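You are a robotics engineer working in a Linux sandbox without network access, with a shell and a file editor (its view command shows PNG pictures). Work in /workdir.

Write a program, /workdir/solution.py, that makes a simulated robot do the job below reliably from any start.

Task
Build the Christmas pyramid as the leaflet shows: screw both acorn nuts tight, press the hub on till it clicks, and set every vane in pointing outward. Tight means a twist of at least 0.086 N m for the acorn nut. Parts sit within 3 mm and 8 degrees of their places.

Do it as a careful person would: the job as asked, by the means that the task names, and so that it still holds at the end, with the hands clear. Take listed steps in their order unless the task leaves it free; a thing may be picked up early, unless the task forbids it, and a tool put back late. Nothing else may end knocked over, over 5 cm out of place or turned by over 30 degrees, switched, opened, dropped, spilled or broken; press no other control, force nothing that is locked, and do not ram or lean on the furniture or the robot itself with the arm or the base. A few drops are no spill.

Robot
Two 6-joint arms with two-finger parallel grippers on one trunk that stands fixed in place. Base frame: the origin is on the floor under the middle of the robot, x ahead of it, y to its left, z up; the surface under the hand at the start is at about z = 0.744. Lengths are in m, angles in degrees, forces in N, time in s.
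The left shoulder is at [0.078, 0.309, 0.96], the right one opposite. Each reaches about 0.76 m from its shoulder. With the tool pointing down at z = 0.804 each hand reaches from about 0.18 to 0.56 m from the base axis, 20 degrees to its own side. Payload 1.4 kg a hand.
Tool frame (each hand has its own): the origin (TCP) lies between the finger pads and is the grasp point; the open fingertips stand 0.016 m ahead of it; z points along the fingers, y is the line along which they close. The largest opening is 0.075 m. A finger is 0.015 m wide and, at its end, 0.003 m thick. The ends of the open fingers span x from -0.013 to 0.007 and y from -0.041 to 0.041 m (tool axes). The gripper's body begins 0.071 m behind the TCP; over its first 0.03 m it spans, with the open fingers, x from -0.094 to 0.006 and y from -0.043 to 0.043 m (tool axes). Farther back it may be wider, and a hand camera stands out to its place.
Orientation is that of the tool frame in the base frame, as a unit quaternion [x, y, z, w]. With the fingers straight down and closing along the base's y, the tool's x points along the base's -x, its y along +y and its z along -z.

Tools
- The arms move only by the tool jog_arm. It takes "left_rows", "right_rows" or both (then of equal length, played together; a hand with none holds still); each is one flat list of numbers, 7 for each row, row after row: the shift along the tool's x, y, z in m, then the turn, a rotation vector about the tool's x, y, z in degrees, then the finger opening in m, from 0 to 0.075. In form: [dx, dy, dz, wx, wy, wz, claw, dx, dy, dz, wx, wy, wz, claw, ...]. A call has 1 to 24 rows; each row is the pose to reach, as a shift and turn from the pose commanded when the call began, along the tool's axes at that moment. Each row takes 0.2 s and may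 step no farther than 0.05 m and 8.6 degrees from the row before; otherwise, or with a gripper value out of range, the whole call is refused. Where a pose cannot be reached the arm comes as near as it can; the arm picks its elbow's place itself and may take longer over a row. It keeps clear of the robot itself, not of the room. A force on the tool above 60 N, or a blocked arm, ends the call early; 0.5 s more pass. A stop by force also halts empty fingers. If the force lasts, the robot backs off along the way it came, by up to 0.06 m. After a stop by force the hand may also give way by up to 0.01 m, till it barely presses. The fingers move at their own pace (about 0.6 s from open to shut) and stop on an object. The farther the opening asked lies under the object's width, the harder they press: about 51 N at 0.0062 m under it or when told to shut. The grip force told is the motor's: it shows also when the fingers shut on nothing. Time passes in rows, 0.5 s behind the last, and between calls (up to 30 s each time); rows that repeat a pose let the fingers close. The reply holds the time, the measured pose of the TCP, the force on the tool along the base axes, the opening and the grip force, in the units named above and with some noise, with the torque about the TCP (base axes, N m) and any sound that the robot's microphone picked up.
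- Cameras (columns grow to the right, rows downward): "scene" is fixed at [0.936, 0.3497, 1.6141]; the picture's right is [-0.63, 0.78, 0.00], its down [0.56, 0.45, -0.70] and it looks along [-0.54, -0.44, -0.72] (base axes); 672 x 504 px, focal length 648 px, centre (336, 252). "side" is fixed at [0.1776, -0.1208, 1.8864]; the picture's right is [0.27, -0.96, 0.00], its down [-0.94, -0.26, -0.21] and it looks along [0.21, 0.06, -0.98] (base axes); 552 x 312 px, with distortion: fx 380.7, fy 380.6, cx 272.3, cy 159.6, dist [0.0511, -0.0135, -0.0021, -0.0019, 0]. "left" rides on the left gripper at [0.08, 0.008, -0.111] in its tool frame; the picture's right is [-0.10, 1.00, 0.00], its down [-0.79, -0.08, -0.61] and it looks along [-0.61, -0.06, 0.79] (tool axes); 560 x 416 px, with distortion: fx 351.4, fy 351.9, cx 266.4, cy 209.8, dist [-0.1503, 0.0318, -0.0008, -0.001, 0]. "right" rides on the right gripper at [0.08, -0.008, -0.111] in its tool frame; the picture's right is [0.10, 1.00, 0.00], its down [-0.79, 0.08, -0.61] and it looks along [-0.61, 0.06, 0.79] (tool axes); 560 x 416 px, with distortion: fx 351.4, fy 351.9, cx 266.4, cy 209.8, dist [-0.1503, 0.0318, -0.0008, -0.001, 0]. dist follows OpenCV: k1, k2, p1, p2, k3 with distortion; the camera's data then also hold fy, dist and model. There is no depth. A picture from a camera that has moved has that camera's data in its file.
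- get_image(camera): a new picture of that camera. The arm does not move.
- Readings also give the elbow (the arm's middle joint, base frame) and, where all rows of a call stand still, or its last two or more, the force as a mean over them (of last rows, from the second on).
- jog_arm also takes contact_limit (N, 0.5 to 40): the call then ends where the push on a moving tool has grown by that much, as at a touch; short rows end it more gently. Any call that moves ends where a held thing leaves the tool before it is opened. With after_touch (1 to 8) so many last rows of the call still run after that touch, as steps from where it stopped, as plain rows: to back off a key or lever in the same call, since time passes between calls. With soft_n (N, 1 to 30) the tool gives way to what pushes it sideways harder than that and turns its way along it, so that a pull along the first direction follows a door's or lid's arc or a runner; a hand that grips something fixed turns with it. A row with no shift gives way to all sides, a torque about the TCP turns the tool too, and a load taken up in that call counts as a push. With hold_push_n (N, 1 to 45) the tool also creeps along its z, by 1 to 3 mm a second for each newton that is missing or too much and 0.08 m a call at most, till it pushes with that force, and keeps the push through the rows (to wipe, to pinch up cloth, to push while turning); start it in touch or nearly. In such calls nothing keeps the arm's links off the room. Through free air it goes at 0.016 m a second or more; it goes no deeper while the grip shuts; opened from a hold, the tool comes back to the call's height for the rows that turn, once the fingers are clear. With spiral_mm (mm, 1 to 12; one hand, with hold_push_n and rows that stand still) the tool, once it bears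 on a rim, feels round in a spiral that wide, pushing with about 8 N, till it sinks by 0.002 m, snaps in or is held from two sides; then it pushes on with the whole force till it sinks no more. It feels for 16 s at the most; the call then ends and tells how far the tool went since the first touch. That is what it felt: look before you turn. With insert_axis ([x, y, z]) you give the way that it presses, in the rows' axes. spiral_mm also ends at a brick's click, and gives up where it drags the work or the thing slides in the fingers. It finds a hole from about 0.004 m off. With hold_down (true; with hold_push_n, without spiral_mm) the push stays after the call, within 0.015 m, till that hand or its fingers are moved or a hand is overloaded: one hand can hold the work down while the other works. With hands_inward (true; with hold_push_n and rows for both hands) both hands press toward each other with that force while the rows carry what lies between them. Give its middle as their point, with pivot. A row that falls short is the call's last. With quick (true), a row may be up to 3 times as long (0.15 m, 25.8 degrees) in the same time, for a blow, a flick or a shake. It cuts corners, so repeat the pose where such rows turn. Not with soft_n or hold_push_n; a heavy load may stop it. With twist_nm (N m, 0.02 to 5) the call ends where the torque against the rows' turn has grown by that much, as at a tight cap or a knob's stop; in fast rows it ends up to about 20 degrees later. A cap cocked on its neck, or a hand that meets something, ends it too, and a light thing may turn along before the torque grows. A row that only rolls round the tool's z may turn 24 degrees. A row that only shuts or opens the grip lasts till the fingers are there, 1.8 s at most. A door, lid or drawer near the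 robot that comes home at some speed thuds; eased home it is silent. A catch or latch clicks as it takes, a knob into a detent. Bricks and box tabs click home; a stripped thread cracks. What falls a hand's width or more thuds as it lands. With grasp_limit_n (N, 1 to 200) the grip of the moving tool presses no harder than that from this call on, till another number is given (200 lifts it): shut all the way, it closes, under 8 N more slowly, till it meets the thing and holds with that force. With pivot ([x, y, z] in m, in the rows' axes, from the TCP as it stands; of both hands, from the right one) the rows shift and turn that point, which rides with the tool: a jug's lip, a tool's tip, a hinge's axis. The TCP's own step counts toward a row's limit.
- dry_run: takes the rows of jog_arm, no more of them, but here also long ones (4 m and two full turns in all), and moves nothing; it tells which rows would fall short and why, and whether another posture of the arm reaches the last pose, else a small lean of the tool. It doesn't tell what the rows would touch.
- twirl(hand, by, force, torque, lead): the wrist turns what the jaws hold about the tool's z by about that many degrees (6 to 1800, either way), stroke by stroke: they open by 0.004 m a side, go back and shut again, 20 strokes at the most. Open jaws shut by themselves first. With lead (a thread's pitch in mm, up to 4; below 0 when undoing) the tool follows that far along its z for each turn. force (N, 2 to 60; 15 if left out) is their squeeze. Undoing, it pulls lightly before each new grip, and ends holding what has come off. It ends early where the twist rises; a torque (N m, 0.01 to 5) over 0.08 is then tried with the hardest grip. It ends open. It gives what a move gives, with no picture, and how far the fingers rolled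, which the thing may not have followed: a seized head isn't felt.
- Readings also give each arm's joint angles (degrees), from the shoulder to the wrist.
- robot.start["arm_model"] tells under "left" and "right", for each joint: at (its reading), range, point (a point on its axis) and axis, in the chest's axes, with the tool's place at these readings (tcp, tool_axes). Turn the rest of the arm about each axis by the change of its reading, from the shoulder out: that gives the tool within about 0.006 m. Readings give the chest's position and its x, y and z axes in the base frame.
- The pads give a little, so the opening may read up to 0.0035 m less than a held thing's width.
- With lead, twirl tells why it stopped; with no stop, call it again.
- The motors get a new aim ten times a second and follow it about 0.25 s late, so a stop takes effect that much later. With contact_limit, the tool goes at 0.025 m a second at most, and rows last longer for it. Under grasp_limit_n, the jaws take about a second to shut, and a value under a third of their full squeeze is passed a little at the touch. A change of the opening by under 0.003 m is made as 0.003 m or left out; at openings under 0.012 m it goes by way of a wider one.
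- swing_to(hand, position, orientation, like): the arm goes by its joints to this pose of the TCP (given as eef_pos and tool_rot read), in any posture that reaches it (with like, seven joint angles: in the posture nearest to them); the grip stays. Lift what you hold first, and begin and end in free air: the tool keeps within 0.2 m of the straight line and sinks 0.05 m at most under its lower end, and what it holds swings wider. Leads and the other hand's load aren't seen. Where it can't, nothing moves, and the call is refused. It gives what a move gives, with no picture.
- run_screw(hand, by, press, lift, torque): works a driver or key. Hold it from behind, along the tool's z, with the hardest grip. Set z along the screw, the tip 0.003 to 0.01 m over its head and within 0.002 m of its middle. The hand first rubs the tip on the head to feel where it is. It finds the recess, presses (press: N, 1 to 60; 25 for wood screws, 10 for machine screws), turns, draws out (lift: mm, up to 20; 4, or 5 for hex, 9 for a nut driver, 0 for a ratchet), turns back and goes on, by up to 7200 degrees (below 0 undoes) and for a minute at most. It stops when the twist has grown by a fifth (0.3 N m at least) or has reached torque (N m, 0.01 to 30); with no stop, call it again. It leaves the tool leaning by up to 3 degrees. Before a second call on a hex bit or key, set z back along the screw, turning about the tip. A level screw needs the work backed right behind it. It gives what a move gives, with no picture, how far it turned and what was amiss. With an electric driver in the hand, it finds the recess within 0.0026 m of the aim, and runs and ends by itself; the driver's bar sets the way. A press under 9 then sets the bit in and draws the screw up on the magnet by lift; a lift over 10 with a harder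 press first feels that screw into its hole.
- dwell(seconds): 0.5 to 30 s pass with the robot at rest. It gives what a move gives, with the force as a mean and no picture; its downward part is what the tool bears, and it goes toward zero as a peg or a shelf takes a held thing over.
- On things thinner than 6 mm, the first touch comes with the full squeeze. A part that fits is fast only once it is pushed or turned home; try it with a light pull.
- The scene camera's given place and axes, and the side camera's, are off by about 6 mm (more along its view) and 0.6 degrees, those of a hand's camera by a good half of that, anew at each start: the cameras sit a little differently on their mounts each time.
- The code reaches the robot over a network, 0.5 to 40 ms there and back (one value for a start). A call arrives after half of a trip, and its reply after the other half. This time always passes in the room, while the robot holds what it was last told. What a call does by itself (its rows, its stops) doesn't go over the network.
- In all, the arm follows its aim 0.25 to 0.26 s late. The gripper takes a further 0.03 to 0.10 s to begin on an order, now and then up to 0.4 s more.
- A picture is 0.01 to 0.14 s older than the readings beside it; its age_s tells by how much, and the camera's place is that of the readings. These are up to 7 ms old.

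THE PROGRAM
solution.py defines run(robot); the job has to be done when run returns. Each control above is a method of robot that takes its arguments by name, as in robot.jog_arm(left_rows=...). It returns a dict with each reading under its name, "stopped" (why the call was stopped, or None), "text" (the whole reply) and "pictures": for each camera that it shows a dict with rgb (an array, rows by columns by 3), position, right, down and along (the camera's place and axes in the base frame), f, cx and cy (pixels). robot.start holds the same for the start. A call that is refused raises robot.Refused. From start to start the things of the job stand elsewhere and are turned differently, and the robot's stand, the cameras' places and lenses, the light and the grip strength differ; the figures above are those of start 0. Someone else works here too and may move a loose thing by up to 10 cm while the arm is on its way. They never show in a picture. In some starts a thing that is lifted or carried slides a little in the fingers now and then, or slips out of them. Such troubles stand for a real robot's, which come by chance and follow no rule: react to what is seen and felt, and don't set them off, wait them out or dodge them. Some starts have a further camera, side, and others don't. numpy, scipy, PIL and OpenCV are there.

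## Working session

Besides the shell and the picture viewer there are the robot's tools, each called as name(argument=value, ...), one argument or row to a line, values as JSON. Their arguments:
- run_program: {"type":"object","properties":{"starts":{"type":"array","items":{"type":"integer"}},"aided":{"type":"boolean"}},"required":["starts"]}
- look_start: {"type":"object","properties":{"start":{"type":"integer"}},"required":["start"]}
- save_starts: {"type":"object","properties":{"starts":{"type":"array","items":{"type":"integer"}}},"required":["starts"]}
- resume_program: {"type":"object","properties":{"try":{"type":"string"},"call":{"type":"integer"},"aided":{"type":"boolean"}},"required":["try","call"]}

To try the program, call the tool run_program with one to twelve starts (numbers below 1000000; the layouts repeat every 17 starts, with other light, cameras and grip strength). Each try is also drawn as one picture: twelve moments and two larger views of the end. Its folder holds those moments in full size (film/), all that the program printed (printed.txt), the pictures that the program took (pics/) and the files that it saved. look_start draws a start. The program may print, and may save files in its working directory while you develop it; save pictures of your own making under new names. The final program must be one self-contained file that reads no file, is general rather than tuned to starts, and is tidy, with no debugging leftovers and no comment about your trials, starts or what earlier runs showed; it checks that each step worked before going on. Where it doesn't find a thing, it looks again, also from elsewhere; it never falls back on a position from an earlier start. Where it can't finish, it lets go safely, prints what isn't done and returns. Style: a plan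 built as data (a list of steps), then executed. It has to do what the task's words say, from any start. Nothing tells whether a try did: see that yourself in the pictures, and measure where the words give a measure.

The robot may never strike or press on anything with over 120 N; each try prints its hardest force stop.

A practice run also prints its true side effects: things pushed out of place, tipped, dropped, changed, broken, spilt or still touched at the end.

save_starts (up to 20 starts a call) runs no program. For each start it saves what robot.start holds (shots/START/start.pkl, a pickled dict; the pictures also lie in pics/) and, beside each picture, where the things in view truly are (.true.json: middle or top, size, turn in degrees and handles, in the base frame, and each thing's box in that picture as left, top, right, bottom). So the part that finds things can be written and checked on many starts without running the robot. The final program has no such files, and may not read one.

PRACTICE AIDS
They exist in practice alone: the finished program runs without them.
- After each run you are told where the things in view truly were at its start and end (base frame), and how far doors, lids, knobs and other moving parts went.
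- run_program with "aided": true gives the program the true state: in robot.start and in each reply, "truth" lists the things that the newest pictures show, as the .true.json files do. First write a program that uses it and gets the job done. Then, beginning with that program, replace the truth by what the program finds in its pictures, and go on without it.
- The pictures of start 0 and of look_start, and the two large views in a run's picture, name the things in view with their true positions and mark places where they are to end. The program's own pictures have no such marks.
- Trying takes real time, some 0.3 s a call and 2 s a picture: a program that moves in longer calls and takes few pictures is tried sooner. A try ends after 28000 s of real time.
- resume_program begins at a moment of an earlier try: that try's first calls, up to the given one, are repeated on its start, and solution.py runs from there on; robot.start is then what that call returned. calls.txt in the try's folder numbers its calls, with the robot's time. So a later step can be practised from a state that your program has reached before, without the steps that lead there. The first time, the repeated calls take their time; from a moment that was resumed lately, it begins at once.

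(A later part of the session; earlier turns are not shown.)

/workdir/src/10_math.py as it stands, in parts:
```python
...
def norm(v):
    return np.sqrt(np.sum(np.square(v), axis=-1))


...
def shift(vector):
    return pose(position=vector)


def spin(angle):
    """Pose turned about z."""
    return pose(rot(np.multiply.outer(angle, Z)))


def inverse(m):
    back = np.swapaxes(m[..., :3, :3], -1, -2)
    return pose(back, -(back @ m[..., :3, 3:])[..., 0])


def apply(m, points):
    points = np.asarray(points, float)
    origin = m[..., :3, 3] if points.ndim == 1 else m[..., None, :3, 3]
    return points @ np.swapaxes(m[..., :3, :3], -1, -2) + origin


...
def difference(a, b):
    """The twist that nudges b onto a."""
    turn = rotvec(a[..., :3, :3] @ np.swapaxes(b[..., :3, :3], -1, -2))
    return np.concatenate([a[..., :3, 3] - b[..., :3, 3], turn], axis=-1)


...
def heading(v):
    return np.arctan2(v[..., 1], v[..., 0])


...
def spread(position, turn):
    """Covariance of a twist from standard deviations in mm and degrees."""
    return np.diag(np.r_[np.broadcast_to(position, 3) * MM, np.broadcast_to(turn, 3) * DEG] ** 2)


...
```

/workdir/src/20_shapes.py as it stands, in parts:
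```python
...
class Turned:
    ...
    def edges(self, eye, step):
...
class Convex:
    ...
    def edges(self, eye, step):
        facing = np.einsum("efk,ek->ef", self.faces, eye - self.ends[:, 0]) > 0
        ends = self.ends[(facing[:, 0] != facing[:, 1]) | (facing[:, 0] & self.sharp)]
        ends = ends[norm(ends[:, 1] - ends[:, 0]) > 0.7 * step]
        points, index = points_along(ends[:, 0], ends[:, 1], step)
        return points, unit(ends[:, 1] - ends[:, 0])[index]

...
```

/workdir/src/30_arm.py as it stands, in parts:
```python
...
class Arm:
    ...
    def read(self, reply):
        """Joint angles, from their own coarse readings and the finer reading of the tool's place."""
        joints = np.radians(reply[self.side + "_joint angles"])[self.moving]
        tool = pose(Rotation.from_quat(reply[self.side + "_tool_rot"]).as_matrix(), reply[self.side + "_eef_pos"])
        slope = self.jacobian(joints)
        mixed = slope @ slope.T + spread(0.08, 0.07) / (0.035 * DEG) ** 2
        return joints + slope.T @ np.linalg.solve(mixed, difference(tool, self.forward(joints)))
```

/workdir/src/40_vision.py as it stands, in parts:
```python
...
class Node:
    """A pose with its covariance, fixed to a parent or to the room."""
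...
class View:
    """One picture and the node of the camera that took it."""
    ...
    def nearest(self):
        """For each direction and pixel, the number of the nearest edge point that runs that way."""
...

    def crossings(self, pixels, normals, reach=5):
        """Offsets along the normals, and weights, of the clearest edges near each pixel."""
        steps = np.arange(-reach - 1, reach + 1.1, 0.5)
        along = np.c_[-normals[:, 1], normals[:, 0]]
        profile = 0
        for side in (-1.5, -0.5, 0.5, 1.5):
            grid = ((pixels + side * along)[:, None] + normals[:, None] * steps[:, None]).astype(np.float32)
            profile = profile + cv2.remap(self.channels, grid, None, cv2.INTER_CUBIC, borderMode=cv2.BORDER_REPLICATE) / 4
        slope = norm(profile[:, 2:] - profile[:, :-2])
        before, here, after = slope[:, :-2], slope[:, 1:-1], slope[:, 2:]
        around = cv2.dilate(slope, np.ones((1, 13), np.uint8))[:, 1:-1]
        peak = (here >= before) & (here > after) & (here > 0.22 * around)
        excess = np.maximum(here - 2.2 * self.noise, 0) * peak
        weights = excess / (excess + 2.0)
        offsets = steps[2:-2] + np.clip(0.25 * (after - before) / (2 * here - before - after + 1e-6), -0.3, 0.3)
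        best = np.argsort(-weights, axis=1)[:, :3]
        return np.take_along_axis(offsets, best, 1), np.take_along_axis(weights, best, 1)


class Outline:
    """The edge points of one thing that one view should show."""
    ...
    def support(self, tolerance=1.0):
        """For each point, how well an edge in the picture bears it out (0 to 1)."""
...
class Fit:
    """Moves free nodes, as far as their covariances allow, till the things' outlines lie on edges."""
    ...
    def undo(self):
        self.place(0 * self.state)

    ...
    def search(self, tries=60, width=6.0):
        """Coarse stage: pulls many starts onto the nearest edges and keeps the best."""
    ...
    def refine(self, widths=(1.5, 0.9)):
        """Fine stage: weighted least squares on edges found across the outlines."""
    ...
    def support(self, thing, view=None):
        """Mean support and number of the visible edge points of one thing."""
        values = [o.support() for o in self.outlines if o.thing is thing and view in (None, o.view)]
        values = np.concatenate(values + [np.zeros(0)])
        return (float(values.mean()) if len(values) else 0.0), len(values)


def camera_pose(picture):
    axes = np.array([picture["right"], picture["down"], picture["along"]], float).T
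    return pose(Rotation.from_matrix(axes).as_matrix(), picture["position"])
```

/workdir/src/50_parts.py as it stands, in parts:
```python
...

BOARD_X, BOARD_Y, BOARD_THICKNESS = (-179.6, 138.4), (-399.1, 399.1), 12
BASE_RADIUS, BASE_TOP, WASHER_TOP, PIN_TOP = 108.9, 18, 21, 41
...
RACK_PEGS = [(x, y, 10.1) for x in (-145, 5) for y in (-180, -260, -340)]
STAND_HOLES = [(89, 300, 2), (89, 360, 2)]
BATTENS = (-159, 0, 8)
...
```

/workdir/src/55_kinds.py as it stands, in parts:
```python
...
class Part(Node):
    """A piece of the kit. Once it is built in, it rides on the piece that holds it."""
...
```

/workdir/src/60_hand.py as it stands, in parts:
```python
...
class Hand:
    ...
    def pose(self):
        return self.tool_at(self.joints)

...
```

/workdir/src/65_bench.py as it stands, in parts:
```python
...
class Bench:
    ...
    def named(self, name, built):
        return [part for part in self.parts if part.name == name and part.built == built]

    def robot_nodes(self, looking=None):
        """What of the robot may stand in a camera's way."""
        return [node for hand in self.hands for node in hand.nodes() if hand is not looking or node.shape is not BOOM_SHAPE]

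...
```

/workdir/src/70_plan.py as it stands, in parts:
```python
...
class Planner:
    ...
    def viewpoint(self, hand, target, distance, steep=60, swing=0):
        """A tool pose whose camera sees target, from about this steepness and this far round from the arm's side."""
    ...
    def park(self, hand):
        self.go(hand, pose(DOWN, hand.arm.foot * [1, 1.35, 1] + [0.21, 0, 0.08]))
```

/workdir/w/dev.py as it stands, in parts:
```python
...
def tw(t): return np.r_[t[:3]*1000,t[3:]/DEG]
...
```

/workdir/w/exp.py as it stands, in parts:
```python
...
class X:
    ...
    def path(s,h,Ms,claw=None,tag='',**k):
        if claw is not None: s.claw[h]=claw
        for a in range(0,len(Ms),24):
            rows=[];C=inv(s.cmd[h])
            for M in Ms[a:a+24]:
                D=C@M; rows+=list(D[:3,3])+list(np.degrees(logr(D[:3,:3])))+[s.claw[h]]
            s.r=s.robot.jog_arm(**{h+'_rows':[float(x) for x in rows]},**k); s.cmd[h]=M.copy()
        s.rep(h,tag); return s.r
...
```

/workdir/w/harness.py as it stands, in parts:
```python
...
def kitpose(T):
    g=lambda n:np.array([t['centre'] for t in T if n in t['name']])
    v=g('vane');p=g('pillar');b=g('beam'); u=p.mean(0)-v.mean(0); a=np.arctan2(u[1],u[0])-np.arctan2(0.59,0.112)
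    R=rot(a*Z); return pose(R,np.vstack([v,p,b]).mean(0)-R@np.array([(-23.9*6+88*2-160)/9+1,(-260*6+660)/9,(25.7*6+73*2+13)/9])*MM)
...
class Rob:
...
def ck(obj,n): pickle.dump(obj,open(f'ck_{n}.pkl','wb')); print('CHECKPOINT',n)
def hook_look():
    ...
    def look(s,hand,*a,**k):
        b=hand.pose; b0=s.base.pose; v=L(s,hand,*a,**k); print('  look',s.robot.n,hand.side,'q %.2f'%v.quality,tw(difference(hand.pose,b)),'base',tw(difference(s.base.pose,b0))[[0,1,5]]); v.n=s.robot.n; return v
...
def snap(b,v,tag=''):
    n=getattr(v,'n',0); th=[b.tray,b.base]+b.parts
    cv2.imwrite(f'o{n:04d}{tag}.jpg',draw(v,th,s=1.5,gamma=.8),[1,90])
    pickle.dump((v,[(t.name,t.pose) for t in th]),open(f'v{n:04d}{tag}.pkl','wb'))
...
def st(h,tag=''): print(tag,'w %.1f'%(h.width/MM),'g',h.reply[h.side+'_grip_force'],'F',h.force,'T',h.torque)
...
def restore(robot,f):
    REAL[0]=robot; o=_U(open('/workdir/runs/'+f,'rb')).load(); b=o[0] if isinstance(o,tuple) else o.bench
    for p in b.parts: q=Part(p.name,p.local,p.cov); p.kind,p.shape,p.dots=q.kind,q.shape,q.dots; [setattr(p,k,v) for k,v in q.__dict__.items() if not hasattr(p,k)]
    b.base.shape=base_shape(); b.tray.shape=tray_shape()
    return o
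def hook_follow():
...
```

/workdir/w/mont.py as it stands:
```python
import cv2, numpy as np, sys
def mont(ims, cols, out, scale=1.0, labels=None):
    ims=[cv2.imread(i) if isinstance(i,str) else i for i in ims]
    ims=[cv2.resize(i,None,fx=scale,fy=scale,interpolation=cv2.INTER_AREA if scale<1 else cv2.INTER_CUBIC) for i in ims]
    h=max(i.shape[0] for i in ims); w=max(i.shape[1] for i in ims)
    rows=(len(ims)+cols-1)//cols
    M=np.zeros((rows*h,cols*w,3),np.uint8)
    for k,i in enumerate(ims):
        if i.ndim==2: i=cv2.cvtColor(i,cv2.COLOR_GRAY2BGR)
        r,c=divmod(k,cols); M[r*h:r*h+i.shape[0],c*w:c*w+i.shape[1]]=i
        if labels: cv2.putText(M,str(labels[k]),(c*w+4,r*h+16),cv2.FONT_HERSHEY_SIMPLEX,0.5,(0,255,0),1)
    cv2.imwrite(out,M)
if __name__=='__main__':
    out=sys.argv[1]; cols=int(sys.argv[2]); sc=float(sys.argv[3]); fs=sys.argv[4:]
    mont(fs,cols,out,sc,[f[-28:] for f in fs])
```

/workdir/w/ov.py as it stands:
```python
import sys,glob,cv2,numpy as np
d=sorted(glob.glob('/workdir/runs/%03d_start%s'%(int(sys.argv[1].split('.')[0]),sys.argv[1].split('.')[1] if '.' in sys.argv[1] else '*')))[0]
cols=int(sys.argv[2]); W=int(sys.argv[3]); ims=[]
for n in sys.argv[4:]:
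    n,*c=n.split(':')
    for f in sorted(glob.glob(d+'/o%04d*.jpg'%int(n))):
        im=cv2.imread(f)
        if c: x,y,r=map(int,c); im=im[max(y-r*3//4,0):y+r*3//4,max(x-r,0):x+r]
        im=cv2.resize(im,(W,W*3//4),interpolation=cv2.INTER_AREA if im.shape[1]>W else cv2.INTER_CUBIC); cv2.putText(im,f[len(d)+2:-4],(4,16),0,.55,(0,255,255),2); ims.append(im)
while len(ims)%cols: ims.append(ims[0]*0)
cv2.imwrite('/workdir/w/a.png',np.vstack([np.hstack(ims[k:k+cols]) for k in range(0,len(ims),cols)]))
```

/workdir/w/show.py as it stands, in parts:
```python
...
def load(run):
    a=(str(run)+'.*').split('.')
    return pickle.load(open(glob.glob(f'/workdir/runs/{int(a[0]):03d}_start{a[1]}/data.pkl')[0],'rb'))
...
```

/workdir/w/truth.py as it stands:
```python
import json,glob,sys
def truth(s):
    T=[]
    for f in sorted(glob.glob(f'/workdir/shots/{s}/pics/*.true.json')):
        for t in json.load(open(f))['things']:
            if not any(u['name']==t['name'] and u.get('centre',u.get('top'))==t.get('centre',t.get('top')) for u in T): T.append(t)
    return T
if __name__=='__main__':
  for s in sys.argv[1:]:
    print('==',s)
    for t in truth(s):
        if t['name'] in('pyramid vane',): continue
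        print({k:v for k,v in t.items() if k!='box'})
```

```bash
cd /workdir && cat $(ls -d runs/* | tail -1)/log.txt
```

```text
Mon Jan  4 04:53:07 2027
  look 306 left q 0.79 [-0.33  0.5   0.24  0.04 -0.01  0.1 ] base [ 0.13 -0.12 -0.18]
  measure nut q 0.82 73 [-0.36  0.08 -0.04 -0.01 -0.01  0.  ]
[-0. -0.  0.]
  !! 308 jog_arm ['stopped in row 3 (left hand): the torque grew by the amount asked; the commanded pose is now the measured one']
  n 308 t 652.8 at 175.4 [-0.3   0.15 -2.96  0.34  0.45] w 21.8 g 12.6 F [1.1 0.  1.2] T [-0.05 -0.04 -0.03]
  look 311 left q 0.81 [ 0.84  0.4   0.52 -0.04 -0.14  0.12] base [-0.05 -0.12 -0.14]
  measure nut q 0.84 72 [-0.28 -0.32 -0.04 -0.01 -0.01  0.  ]
  n 312 t 657.6 at 90.2 [ 2.08  1.12 -1.75  0.06  0.2 ] w 35.9 g 0.1 F [ 1.1 -1.3 -0.3] T [-0.03 -0.03  0.03]
torque 0.2 [ 0.04  0.29 -0.4   0.22 -0.04 -0.5 ] w 21.8 g 31.9 F [-1.1  0.3  1. ] T [0.   0.01 0.03]
torque 0.2 [-0.    0.15 -0.21  0.15 -0.08 -0.29] w 21.8 g 31.8 F [-1.7  1.6  1.3] T [ 0.   -0.05  0.07]
torque 0.2 [ 0.01  0.08 -0.11  0.11 -0.01 -0.29] w 21.8 g 31.6 F [-2.4  1.   1.1] T [-0.01 -0.04  0.06]
torque 0.2 [0. 0. 0. 0. 0. 0.] w 21.8 g 31.9 F [-2.1  1.1  2. ] T [-0.01  0.    0.02]
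torque 0.2 [0. 0. 0. 0. 0. 0.] w 21.8 g 32.0 F [-1.9  1.8  1. ] T [ 0.   -0.02  0.1 ]
torque 0.2 [0. 0. 0. 0. 0. 0.] w 21.8 g 31.8 F [-1.2  1.1  0.8] T [ 0.02 -0.02  0.08]
torque 0.2 [0. 0. 0. 0. 0. 0.] w 21.8 g 31.5 F [-2.2  1.2  0.7] T [ 0.03 -0.05  0.08]
torque 0.2 [0. 0. 0. 0. 0. 0.] w 21.8 g 31.5 F [-2.3  1.5  1.1] T [ 0.   -0.03  0.04]
torque 0.25 [-0.03 -0.03  0.03 -0.01 -0.09 -0.52] w 21.8 g 31.7 F [-1.5 -0.1  1.1] T [-0.04  0.05  0.07]
torque 0.25 [ 0.02 -0.01  0.01  0.01 -0.   -0.4 ] w 21.8 g 31.7 F [-1.2  0.4  1.6] T [ 0.02 -0.05  0.09]
torque 0.25 [ 0.   -0.03  0.01  0.03  0.   -0.31] w 21.8 g 31.5 F [-1.4  1.   2.4] T [-0.04  0.    0.13]
torque 0.25 [-0.01 -0.   -0.   -0.   -0.09 -0.41] w 21.8 g 31.5 F [-1.   0.8  2.2] T [ 0.02 -0.05  0.08]
torque 0.3 [ 0.09 -0.04  0.06 -0.02  0.   -0.69] w 21.8 g 31.7 F [-0.4  0.5  1.7] T [ 0.01 -0.03  0.13]
torque 0.3 [ 0.03  0.02 -0.01  0.06 -0.   -0.71] w 21.8 g 32.0 F [-0.7  1.2  2.2] T [ 0.   -0.03  0.12]
torque 0.3 [ 0.    0.01 -0.04  0.08 -0.1  -0.69] w 21.8 g 32.1 F [-0.5  1.1  0.8] T [ 0.02 -0.01  0.1 ]
undo
  n 329 t 679.3 at 149.3 [-2.06 -0.96 -1.51  0.35  0.6 ] w 21.8 g 31.5 F [ 0.7 -1.6  0.7] T [-0.04  0.05 -0.01]
redo
  !! 331 jog_arm ['stopped in row 9 (left hand): the torque grew by the amount asked; the commanded pose is now the measured one']
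  n 331 t 685.0 at 91.5 [-0.42 -0.47 -1.64  0.17  0.29] w 21.8 g 17.0 F [-0.5  0.2 -1. ] T [ 0.03 -0.05  0.02]
torque 0.2 [-0.03  0.02  0.08 -0.13 -0.16 -0.74] 90.8 w 21.8 g 32.0 F [ 0.8 -1.   2.8] T [ 0.    0.01 -0.05]
torque 0.2 [ 0.05  0.08 -0.12  0.08 -0.01 -0.5 ] 90.3 w 21.8 g 31.7 F [ 0.8 -1.6  3.3] T [ 0.01 -0.01  0.05]
torque 0.2 [ 0.04  0.   -0.    0.01 -0.01 -0.2 ] 90.1 w 21.8 g 31.2 F [0.3 0.1 2.3] T [ 0.   -0.05  0.09]
torque 0.2 [-0.02 -0.    0.    0.01 -0.07 -0.51] 89.6 w 21.8 g 31.5 F [ 1.  -0.4  3.5] T [-0.02 -0.03  0.07]
torque 0.2 [0. 0. 0. 0. 0. 0.] 89.6 w 21.8 g 32.0 F [ 0.6 -1.2  3.9] T [ 0.03 -0.04  0.12]
  look 341 left q 0.69 [0.06 0.36 0.14 0.04 0.1  0.06] base [ 0.71 -0.07 -0.16]
CHECKPOINT 341
== hub (0, 0, 10) 14 1.8061127207926282
  look 345 left q 0.77 [-1.47 -0.18  0.1  -0.12  0.05 -0.16] base [0. 0. 0.]
  measure hub q 0.81 309 [ 0.28  1.14  0.58  0.45 -0.26 -7.11]
picked w 52.6 g 35.8 F [ 0.4  0.8 -1. ] T [-0.03  0.   -0.02]
  look 352 left q 0.78 [ 0.48 -0.79  0.41 -0.02 -0.07 -0.01] base [0.06 0.13 0.01]
  measure hub q 0.76 285 [-0.08 -0.1  -0.45  0.12 -0.04 -0.08]
  measure carousel q 0.73 150 [-0.2   0.22 -0.09 -0.    0.03  0.01]
poised 3 [ 0.45 -0.04 15.13 -0.   -0.14  0.05]
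z 8 [ 0.43 -0.2  10.95 -0.04 -0.11  0.03] w 52.6 g 35.9 F [ 2.1 -0.6  0.6] T [-0.02 -0.02  0.01]
z -2 [ 0.98 -0.88  1.78 -0.27 -0.27  0.02] w 52.6 g 35.3 F [ 0.9 -1.6  2.9] T [-0.04  0.04  0.  ]
pressed [ 0.77 -0.54  1.09 -0.18 -0.23  0.03] w 52.6 g 36.0 F [ 0.4 -1.2  8.6] T [-0.03 -0.01 -0.01]
  look 361 left q 0.77 [ 0.17  0.06 -0.49  0.05  0.02 -0.01] base [-0.09  0.05  0.09]
  measure hub q 0.79 315 [ 0.3  -0.79  1.28  0.45  0.14 -0.29]
final [-0.3  -0.06  2.37] [-0.6   0.48 57.29]
CHECKPOINT 361
  look 364 right q 0.79 [-0.83  0.79  0.99  0.14 -0.03 -0.35] base [ 0.11 -0.13 -0.  ]
  measure hub q 0.83 105 [-0.19 -0.31  0.63 -0.24 -0.14 -0.53]
[ -0.5   -0.37 149.  ]
[(np.float64(1.3300105518632697), np.int64(924), array([ 0.  , 12.7 ,  7.64,  3.75,  0.2 , -0.04]), array([42.91, 41.53, 54.56, 71.3 , 91.47, 11.06])), (np.float64(1.492831075781271), np.int64(883), array([ 0.  , 12.71,  7.65,  3.86,  0.24, -0.06]), array([43.08, 41.42, 54.78, 70.82, 87.82, -3.34])), (np.float64(1.707978910314019), np.int64(720), array([ 0.  , 12.59,  7.79,  4.78,  4.83, -0.09]), array([ 41.08,  38.89,  59.  ,  73.41,  69.32, -63.8 ]))]
  look 367 left q 0.75 [ 0.46 -0.    0.79 -0.16  0.02 -0.07] base [-0.33  0.05 -0.03]
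CHECKPOINT 368
press 8 [ 0.68 -0.22  1.25 -0.02  0.06  0.01] w 3.5 g 0.1 F [-0.8  0.7  5.1] T [ 0.02 -0.03 -0.04]
press 14 [0.39 0.37 0.19 0.2  0.18 0.03] w 3.5 g 0.1 F [-1.  -0.1 12.3] T [-0.01 -0.01 -0.04]
press 20 [ 0.53  0.57 -0.94  0.4   0.2   0.04] w 3.5 g 0.0 F [-0.8  0.6 18.6] T [ 0.02  0.01 -0.01]
  !! 372 jog_arm ['heard: snap']
press 25 [ 0.65  0.79 -3.47  0.72  0.43  0.06] w 3.5 g 0.1 F [-1.3  0.4 22.9] T [-0.02  0.    0.  ]
[0.66 0.37 0.66 0.46 0.28 0.04] w 3.5 g 0.0 F [-1.6  1.4 -0.2] T [-0.02  0.    0.02]
  look 378 right q 0.80 [-0.43  0.27  0.26 -0.04 -0.01 -0.05] base [ 0.2  -0.09  0.01]
  measure hub q 0.84 148 [ 0.9   0.04 -0.62  0.08  0.38  0.03]
[  0.4   -0.33 148.38]
CHECKPOINT 378
Mon Jan  4 04:57:19 2027 768.6
  look 380 right q 0.80 [ 0.83  0.66  0.73 -0.16  0.14  0.16] base [ 0.14 -0.03 -0.02]
  measure hub q 0.78 234 [-1.03 -0.6   0.02 -0.14 -0.22  0.22]
== vane (18, 0, 20) -21 1.782611681279933
  look 383 right q 0.76 [ 1.11 -0.91 -2.47 -0.04 -0.07 -0.03] base [ 0.79  0.46 -0.11]
  measure vane q 0.83 150 [-0.2   0.04 -0.2   0.2   0.27  0.08]
Traceback (most recent call last):
  File "solution.py", line 41, in run
    try: place(b,P,H,'vane',hub,spin(k*np.pi/3)@shift(np.array([SOCKET_SPAN,0,HUB_TOP-PEG])*MM),1,R,push=3)
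         ~~~~~^^^^^^^^^^^^^^^^^^^^^^^^^^^^^^^^^^^^^^^^^^^^^^^^^^^^^^^^^^^^^^^^^^^^^^^^^^^^^^^^^^^^^^^^^^^^^
  File "/workdir/w/ex.py", line 7, in place
    H.pick(part,hold); st(h,'picked'); H.carry(h,hold.grip,S.pose,turns)
    ~~~~~~^^^^^^^^^^^
  File "/workdir/src/85_handle.py", line 42, in pick
    raise Trouble(f"the {part.name} is not between the fingers")
sol.Trouble: the vane is not between the fingers
CHECKPOINT 386
Mon Jan  4 04:57:40 2027 768.6
```

```bash
cd /workdir && python3 w/ov.py 28 2 700 364 378 380 383; tail -5 runs/028_start22/calls.txt | cut -c1-400; cat > w/t18.py <<'E'
from harness import *
b,P,H=restore(None,'028_start22/ck_386.pkl'); h=b.hands[1]; st(h); print(h.reply['text'])
v=b.named('vane',False)[0]; print(tw(difference(inverse(v.pose)@h.pose@shift(PAD),pose(DOWN))))
E
python3 w/t18.py
```

```text
382 780.9 s jog_arm
383 780.9 s get_image
384 783.7 s jog_arm
385 785.1 s jog_arm
386 787.0 s jog_arm
 w 9.7 g 31.9 F [-0.1  0.  -0.3] T [ 0.02 -0.01  0.01]
t: 787.0
left_eef_pos: [0.2718, 0.4015, 0.9979]
left_tool_rot: [0.014, 1.0, -0.011, -0.003]
left_ft_force: [1.6, 0.1, 0.9]
left_mean force: [0.91, -0.01, 0.19]
left_wrist_torque: [0.02, -0.01, -0.01]
left_gripper_width: 0.0035
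left_grip_force: 0.0
left_joint angles: [-22.1, 1.4, 0.0, 99.2, 80.2, 88.9, -23.7]
left_elbow: [0.084, 0.3101, 1.224]
right_eef_pos: [0.2556, -0.1934, 0.7839]
right_tool_rot: [0.011, 0.984, 0.019, -0.174]
right_ft_force: [-0.1, 0.0, -0.3]
right_mean force: [-0.57, 0.06, 0.79]
right_wrist_torque: [0.02, -0.01, 0.01]
right_gripper_width: 0.0097
right_grip_force: 31.9
right_joint angles: [18.7, 33.0, 0.0, 118.5, 46.9, 81.5, 18.5]
right_elbow: [0.2149, -0.2479, 1.182]
right joints allow a turn about the tool's z of: [100.0, -140.0]
chest position: [0.0001, -0.0, 0.96]
chest axes: [[1.0, 0.0, 0.0], [0.0, 1.0, 0.0], [0.0, 0.0, 1.0]]
[18.57 -1.86 21.62 -0.03 21.62 -0.07]
```

View /workdir/w/a.png

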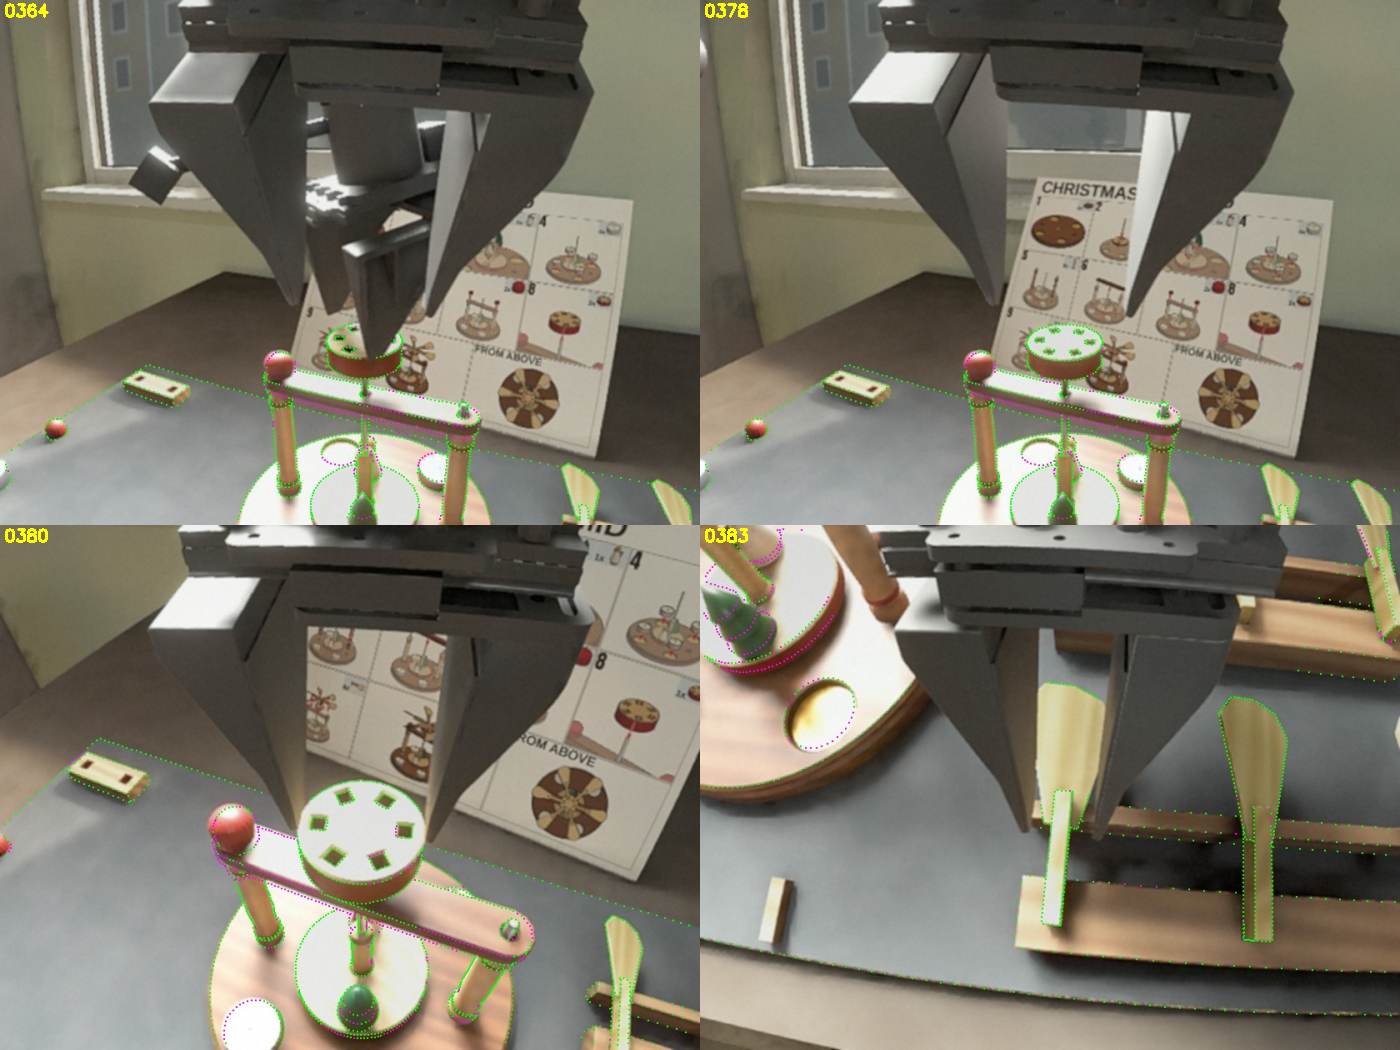

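```bash
cd /workdir && python3 - <<'E'
import cv2,numpy as np
ims=[cv2.resize(cv2.imread(f'shots/{s}/pics/000_scene.png'),(400,300),interpolation=cv2.INTER_AREA) for s in list(range(17))+[17,18,19]]
for i,im in enumerate(ims): cv2.putText(im,str(i),(4,18),0,.6,(0,255,255),2)
cv2.imwrite('w/a.png',np.vstack([np.hstack(ims[k:k+5]) for k in range(0,20,5)]))
E
ls shots/0/pics; python3 w/truth.py 7 | cut -c1-260
```

```text
000_left.json
000_left.png
000_left.true.json
000_right.json
000_right.png
000_right.true.json
000_scene.json
000_scene.png
000_scene.true.json
000_side.json
000_side.png
000_side.true.json
== 7
{'name': 'carousel with spindle', 'centre': [0.564, -0.009, 0.832], 'size': [0.092, 0.092, 0.157], 'yaw': -67.0, 'tilt': 0, 'foot_top_z': [0.753, 0.911]}
{'name': 'turned angel', 'centre': [0.419, 0.257, 0.751], 'size': [0.025, 0.025, 0.048], 'yaw': -6.0, 'tilt': 99, 'foot_top_z': [0.734, 0.769]}
{'name': 'turned spruce', 'centre': [0.492, 0.242, 0.751], 'size': [0.026, 0.026, 0.049], 'yaw': -10.0, 'tilt': 101, 'foot_top_z': [0.731, 0.771]}
{'name': 'turned pillar', 'centre': [0.596, 0.088, 0.826], 'size': [0.021, 0.021, 0.142], 'yaw': -97.0, 'tilt': 0, 'foot_top_z': [0.755, 0.897]}
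{'name': 'turned pillar', 'centre': [0.603, 0.148, 0.826], 'size': [0.021, 0.021, 0.142], 'yaw': -97.0, 'tilt': 0, 'foot_top_z': [0.755, 0.897]}
{'name': 'cross beam', 'centre': [0.313, -0.18, 0.766], 'size': [0.173, 0.025, 0.01], 'yaw': -97.0, 'tilt': 0, 'foot_top_z': [0.761, 0.771]}
{'name': 'wax tea light', 'centre': [0.334, -0.052, 0.761], 'size': [0.038, 0.038, 0.016], 'yaw': -51.0, 'tilt': 0, 'foot_top_z': [0.753, 0.769]}
{'name': 'wax tea light', 'centre': [0.363, 0.036, 0.761], 'size': [0.038, 0.038, 0.016], 'yaw': -97.0, 'tilt': 0, 'foot_top_z': [0.753, 0.769]}
{'name': 'wax tea light', 'centre': [0.455, 0.1, 0.761], 'size': [0.038, 0.038, 0.016], 'yaw': 141.0, 'tilt': 0, 'foot_top_z': [0.753, 0.769]}
{'name': 'wax tea light', 'centre': [0.535, 0.098, 0.761], 'size': [0.038, 0.038, 0.016], 'yaw': -31.0, 'tilt': 0, 'foot_top_z': [0.753, 0.769]}
```

View /workdir/w/a.png

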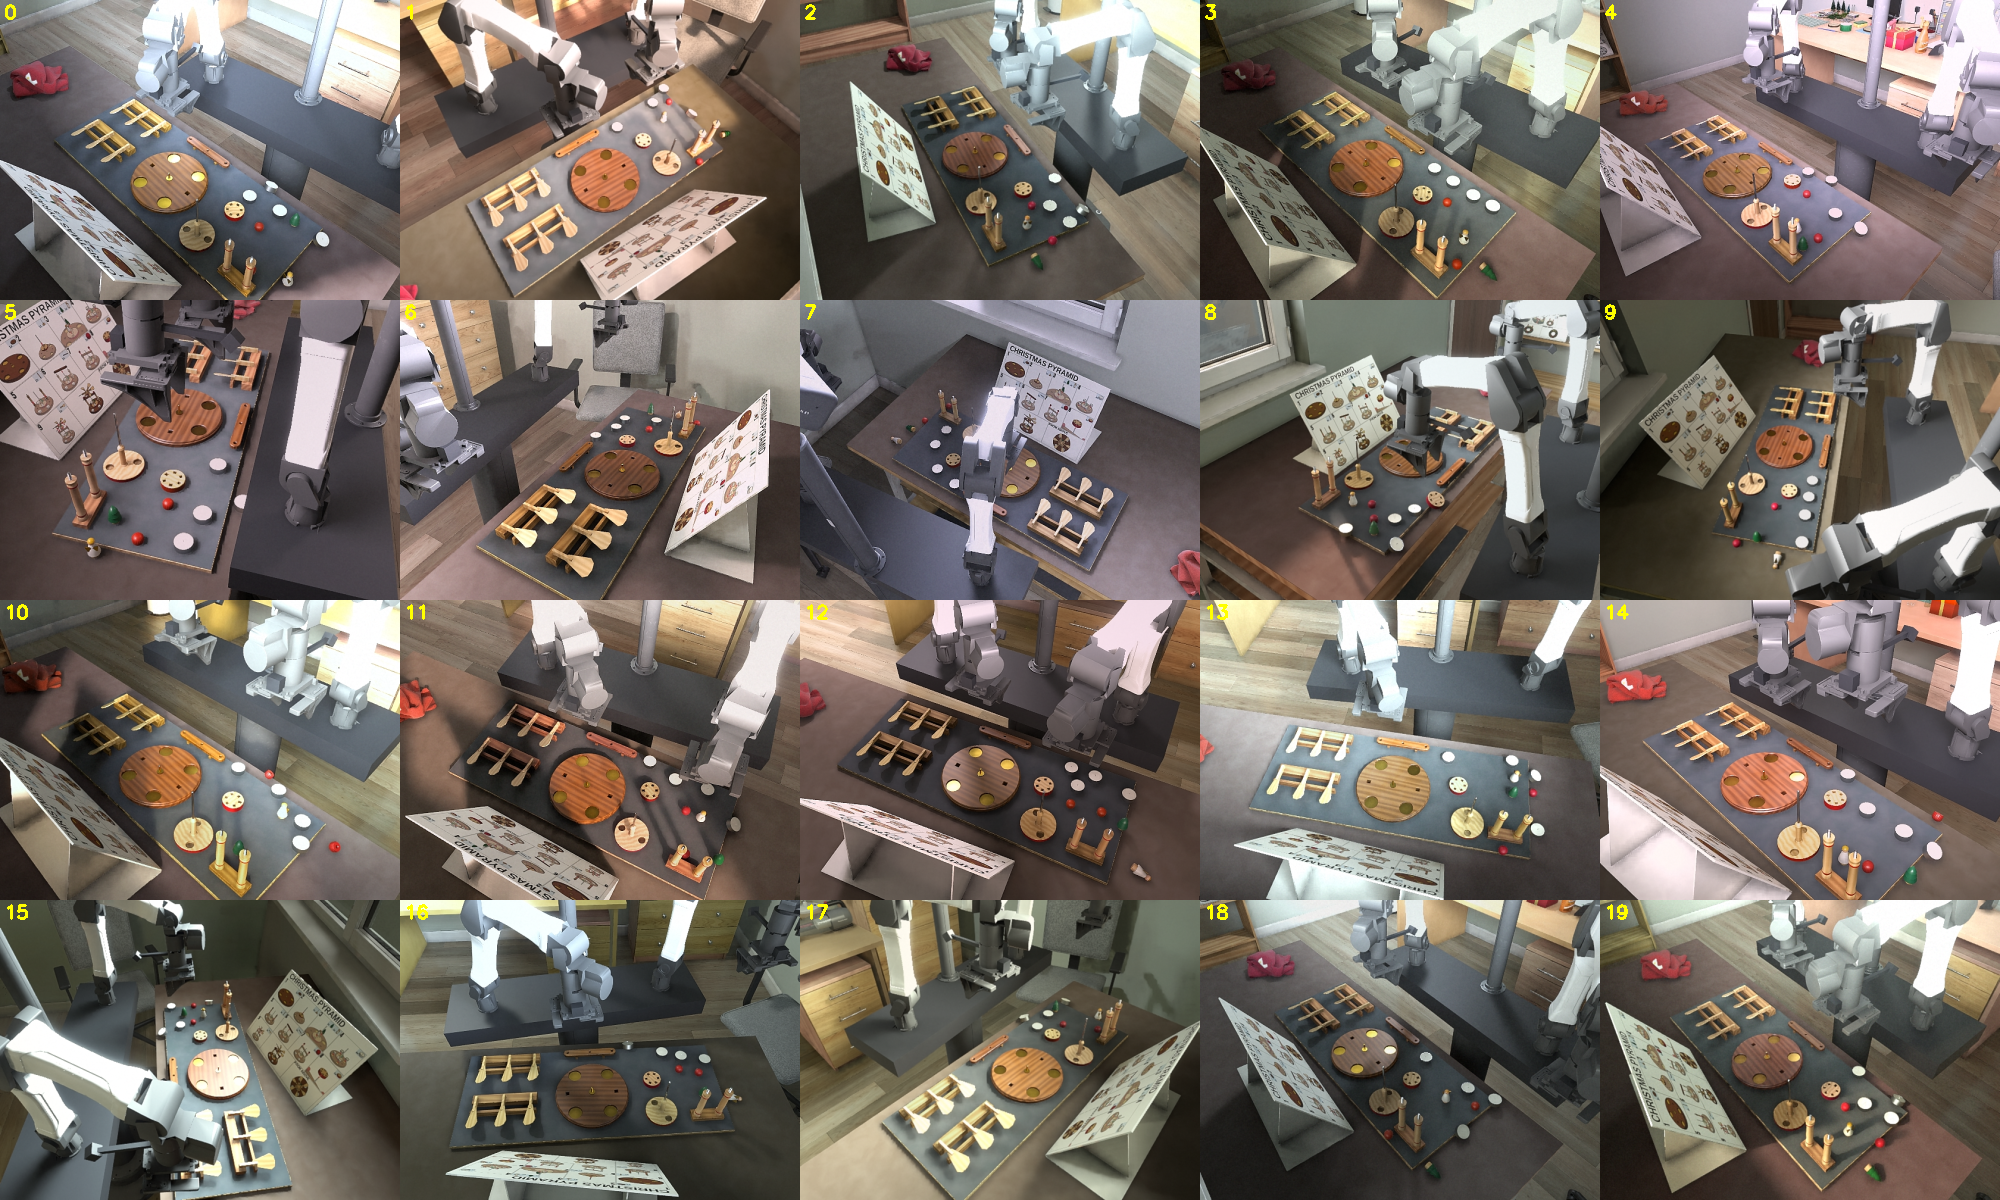

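```bash
cd /workdir && python3 - <<'E'
import re
p='src/40_vision.py'; s=open(p).read()
s=s.replace('''    def crossings(self, pixels, normals, reach=5):''','''    def matches(self, points, tangents, width):
        """How near edges in the room come to edges in the picture that run their way (0 to 1)."""
        pixels, inside = self.pixels(points)
        across = heading(self.pixels(points + 1e-4 * tangents)[0] - pixels) + np.pi / 2
        cell = np.clip(np.round(pixels).astype(int), 0, self.size - 1)
        edge = self.nearest[np.round(across / np.pi * self.BINS).astype(int) % self.BINS, cell[..., 1], cell[..., 0]]
        return inside * self.edge_weight[edge] / (1 + (norm(self.edge_pixel[edge] - pixels) / width) ** 2 / 3) ** 2

    def crossings(self, pixels, normals, reach=5):''')
open(p,'w').write(s)
E
cat > src/80_find.py <<'E'


# ---------------------------------------------------------------------------
# Finding the kit and its loose parts.
# ---------------------------------------------------------------------------

def grid(xs, ys, step, z=0.0):
    return np.stack(np.meshgrid(np.arange(*xs, step), np.arange(*ys, step), z, indexing="ij"), axis=-1)[:, :, 0]


def peaks(values, window, count):
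    """Indices of the highest local maxima of a map."""
    values = values.astype(np.float32)
    found = np.argwhere((values >= cv2.dilate(values, np.ones((window, window), np.uint8))) & (values > 0))
    return tuple(found[np.argsort(-values[tuple(found.T)])[:count]].T)


class Finder:
    def __init__(self, bench, planner):
        self.bench, self.planner = bench, planner

    def kit_guesses(self, view, things):
        """Looks for the base's round rim, then turns the rest of the kit about it."""
        places = grid((0.2, 0.8), (-0.4, 0.4), 8 * MM, TABLE_HEIGHT + BOARD_THICKNESS * MM)
        rim, tangents = Rim((0, 0, BASE_TOP), BASE_RADIUS).edges(Z, 16 * MM)
        places = places[peaks(view.matches(places[:, :, None] + rim, tangents, 2.5).mean(axis=-1), 7, 8)]
        guesses = []
        for place in places:
            self.bench.kit.local = shift(place)
            outlines = [Outline(view, thing, things, 8) for thing in things]
            points = np.vstack([apply(o.thing.local, o.points) for o in outlines])
            tangents = np.vstack([o.tangents for o in outlines])
            turns = spin(np.radians(np.arange(-30, 31, 1.5)))
            poses = shift(place + grid((-0.008, 0.01), (-0.008, 0.01), 0.008).reshape(-1, 1, 3)) @ turns
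            scores = view.matches(apply(poses, points), apply(turns, tangents), 2.0).sum(axis=-1) / (len(points) + 30)
            guesses.append((scores.max() - np.median(scores), poses.reshape(-1, 4, 4)[np.argmax(scores)]))
        return [guess for _, guess in sorted(guesses, key=lambda entry: -entry[0])[:2]]

    def find_kit(self, pictures):
        """Fits the kit to the fixed cameras' pictures. Tells whether it is there."""
        bench = self.bench
        cameras = {name: Node(camera_pose(pictures[name]), spread(7, 0.5)) for name in pictures if name not in HANDS}
        views = [View(pictures[name], camera, bench.robot_nodes() + [bench.trunk]) for name, camera in cameras.items()]
        things, found = [bench.tray, bench.base] + bench.parts, []
        bench.kit.cov = spread((15, 15, 9), (0, 0, 1.5))
        for guess in [guess for view in views for guess in self.kit_guesses(view, things)]:
            bench.kit.local = guess
            fit = Fit(views, things, [bench.kit, *cameras.values()], things).search(200, 8).search(20, 3).refine()
            found.append((fit.quality, fit, fit.state))
            fit.undo()
            if fit.quality > 0.6:
                break
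        quality, fit, state = max(found, key=lambda entry: entry[0])
        fit.place(state)
        bench.cameras = cameras
        return quality, views, fit
E
sed -i 's/^BOARD_X, BOARD_Y/TABLE_HEIGHT = 0.744\nBOARD_X, BOARD_Y/' src/50_parts.py
cat > w/t19.py <<'E'
from harness import *
class R: pass
for s in [s for s in range(34) if s!=27]:
    r=R(); r.start=pickle.load(open(f'shots/{s}/start.pkl','rb')); t=time.time(); b=Bench(r); F=Finder(b,None)
    for n,ps in(('beam',[BATTENS]),('vane',RACK_PEGS),('pillar',STAND_HOLES)):
        for p in ps: q=Part(n,shift(np.array(p)*MM),None); q.parent=b.kit; b.parts.append(q)
    pics=dict(r.start['pictures'])
    if len(sys.argv)>1: pics.pop('side')
    q,v,fit=F.find_kit(pics); print(s,'%.2f'%q,[round(fit.support(b.tray,x)[0],2) for x in v],tw(difference(b.kit.pose,kitpose(truth(s)))),'%.1f'%(time.time()-t),flush=True)
E
export OMP_NUM_THREADS=1; (python3 w/t19.py > /tmp/a.txt 2>&1 &  python3 w/t19.py x > /tmp/b.txt 2>&1; wait); paste /tmp/a.txt /tmp/b.txt
```

```text
0 0.83 [0.85, 0.68] [-3.47  4.2  -3.06  0.    0.    0.22] 2.1	0 0.86 [0.85] [-4.48  6.23 -5.69  0.    0.    0.07] 1.1
1 0.83 [0.86, 0.78] [ 2.18 -2.28  4.59  0.    0.    0.13] 1.9	1 0.84 [0.86] [-0.18 -3.32  3.93  0.    0.    0.6 ] 1.3
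2 0.79 [0.78, 0.72] [-2.09  2.64  2.58  0.    0.   -0.02] 1.9	2 0.80 [0.78] [-1.46  1.7   4.22  0.    0.   -0.09] 1.4
3 0.82 [0.82, 0.74] [ 0.45  1.92  5.74  0.    0.   -0.19] 1.8	3 0.82 [0.82] [ 1.27  4.03  6.24  0.    0.   -0.26] 1.0
4 0.82 [0.84, 0.74] [-2.16 -0.38 -1.85  0.    0.    0.15] 1.8	4 0.85 [0.84] [-3.76  1.71 -2.13  0.    0.    0.01] 1.0
5 0.83 [0.82, 0.86] [1.04 1.98 4.14 0.   0.   0.07] 1.8	5 0.83 [0.81] [2.42 6.35 8.24 0.   0.   0.31] 0.9
6 0.83 [0.86, 0.71] [ 8.81 -2.12  3.65  0.    0.    0.18] 1.7	6 0.86 [0.85] [ 7.28 -3.92  2.8   0.    0.    0.33] 1.1
7 0.83 [0.82, 0.83] [ 2.46 -1.01  0.21  0.    0.    0.03] 1.8	7 0.84 [0.82] [ 0.46 -3.54  0.31  0.    0.   -0.01] 1.1
8 0.77 [0.74, 0.77] [ 3.29 -3.27  1.79  0.    0.    0.09] 1.6	8 0.78 [0.74] [ 4.81 -0.7   2.2   0.    0.    0.25] 0.9
9 0.79 [0.74, 0.76] [ 7.46 -7.04 -1.05  0.    0.   -0.13] 1.8	9 0.80 [0.74] [  5.35 -14.89  -0.37   0.     0.    -0.38] 1.0
10 0.80 [0.76, 0.71] [-1.73 -3.7   2.86  0.    0.    0.21] 1.9	10 0.81 [0.76] [-1.73 -5.12  2.94  0.    0.    0.31] 1.2
11 0.82 [0.81, 0.76] [ 0.97  5.1  -1.8   0.    0.   -0.05] 1.8	11 0.83 [0.8] [-2.44  9.87 -1.79  0.    0.   -0.41] 1.0
12 0.80 [0.8, 0.76] [ 2.14  0.89 -0.2   0.    0.   -0.11] 1.9	12 0.82 [0.8] [ 0.59  1.24  1.42  0.    0.   -0.22] 1.1
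13 0.80 [0.86, 0.73] [-2.85  0.25 -1.01  0.    0.   -0.24] 1.8	13 0.83 [0.86] [-3.84  1.64 -1.49  0.    0.   -0.37] 1.1
14 0.83 [0.81, 0.82] [-4.28 -4.38  1.11  0.    0.   -0.25] 1.8	14 0.85 [0.81] [-8.23 -2.21  1.68  0.    0.   -0.49] 1.0
15 0.74 [0.71, 0.72] [ 0.45 -2.35  1.88  0.    0.    0.41] 1.8	15 0.78 [0.72] [-6.98 -2.7   1.81  0.    0.    0.88] 1.1
16 0.81 [0.81, 0.74] [ 5.51 -1.07  6.71  0.    0.    0.18] 1.7	16 0.82 [0.81] [ 8.82 -4.77  6.27  0.    0.    0.41] 1.2
17 0.81 [0.82, 0.76] [-3.83  2.73 -0.14  0.    0.    0.28] 1.7	17 0.81 [0.83] [-6.16  3.16 -1.14  0.    0.    0.39] 1.1
18 0.80 [0.77, 0.77] [ 3.8  -1.28 -0.2   0.    0.    0.19] 1.8	18 0.80 [0.77] [11.04 -3.36 -0.46  0.    0.    0.61] 1.1
19 0.80 [0.8, 0.67] [5.67 4.2  5.79 0.   0.   0.06] 1.6	19 0.82 [0.8] [ 0.96 11.53  9.24  0.    0.   -0.53] 1.1
20 0.81 [0.83, 0.88] [-5.52 -0.93  2.7   0.    0.   -0.29] 2.9	20 0.30 [0.27] [231.96 -42.19   0.51   0.     0.   -21.73] 1.3
21 0.78 [0.82, 0.71] [2.54 3.78 0.7  0.   0.   0.36] 1.7	21 0.82 [0.82] [14.84  2.77  1.02  0.    0.    1.  ] 1.0
22 0.82 [0.86, 0.7] [-3.35 -0.34  0.75  0.    0.    0.23] 1.7	22 0.85 [0.86] [-5.29 -2.2  -1.56  0.    0.    0.42] 1.1
23 0.81 [0.75, 0.77] [ 2.05 -1.67  4.41  0.    0.   -0.03] 1.8	23 0.81 [0.76] [-1.16 -1.56  7.13  0.    0.   -0.22] 1.0
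24 0.81 [0.83, 0.77] [-4.81 -0.27  4.06  0.    0.   -0.16] 1.7	24 0.83 [0.83] [-11.07  -3.37   4.06   0.     0.    -0.56] 1.0
25 0.82 [0.83, 0.69] [ 1.04 -2.99  2.66  0.    0.    0.1 ] 1.7	25 0.84 [0.83] [ 1.86 -9.19  3.93  0.    0.    0.58] 1.2
26 0.77 [0.73, 0.71] [ 3.31 -2.67  2.03  0.    0.   -0.08] 1.6	26 0.78 [0.73] [-6.31 -1.71  3.65  0.    0.   -0.57] 1.2
28 0.83 [0.84, 0.76] [ 0.76 -2.62 -0.33  0.    0.    0.02] 1.8	28 0.85 [0.83] [ 6.5  -6.09 -0.34  0.    0.    0.18] 1.1
29 0.78 [0.77, 0.7] [-2.29 -2.94 -0.7   0.    0.    0.05] 1.8	29 0.80 [0.77] [-2.51 -6.19  0.35  0.    0.    0.09] 1.0
30 0.79 [0.82, 0.75] [-3.58 -0.37  2.35  0.    0.    0.13] 1.8	30 0.84 [0.82] [-12.     4.28   4.84   0.     0.     0.54] 1.0
31 0.79 [0.81, 0.78] [-3.28  1.03  5.42  0.    0.   -0.06] 1.9	31 0.82 [0.8] [-3.44 -0.78  4.16  0.    0.   -0.14] 1.0
32 0.82 [0.82, 0.83] [1.65 2.79 4.3  0.   0.   0.21] 1.8	32 0.84 [0.82] [4.76 2.24 3.84 0.   0.   0.19] 1.0
33 0.81 [0.84, 0.6] [ 2.86  3.94 10.25  0.    0.    0.02] 1.9	33 0.84 [0.84] [ 3.49  5.28 12.33  0.    0.    0.19] 1.0
```

```bash
cd /workdir && cat > solution.py <<'E'
import sys; sys.path.insert(0,'/workdir/w')
from ex import *
def run(robot):
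    sys.stdout=open('log.txt','w',buffering=1); hook_look(); hook_follow(); print(time.ctime())
    b=Bench(Rob(robot)); P=Planner(b); F=Finder(b,P); L,R=b.hands; views=[]
    try:
        for n,ps in(('beam',[BATTENS]),('vane',RACK_PEGS),('pillar',STAND_HOLES)):
            for p in ps: q=Part(n,shift(np.array(p)*MM),None); q.parent=b.kit; b.parts.append(q)
        q,v,fit=F.find_kit(robot.start['pictures'])
        for h,p,d,s,w in ((R,(-30,-120),.36,60,0),(R,(0,0),.28,50,20),(L,(0,90),.38,60,0),(L,(-80,190),.32,75,-20),(L,(20,300),.32,65,-30),(L,(-70,370),.32,75,20),(L,(40,380),.32,60,10)):
            P.go(h,P.viewpoint(h,apply(b.kit.pose,np.r_[p,0]*MM),d,s,w)); views.append(b.look(h)); snap(b,views[-1]); print(h.reply['t'],h.joints/DEG)
            if len(views)==2: P.park(R)
        P.park(L)
        for name,c in b.cameras.items(): views.append(View(b.robot.get_image(camera=name)['pictures'][name],c,b.robot_nodes()+[b.trunk]))
    except Exception: traceback.print_exc(file=sys.stdout)
    ck((b,views),'s'); print(time.ctime(),L.reply['t'])
E
```

```text
(no output)
```

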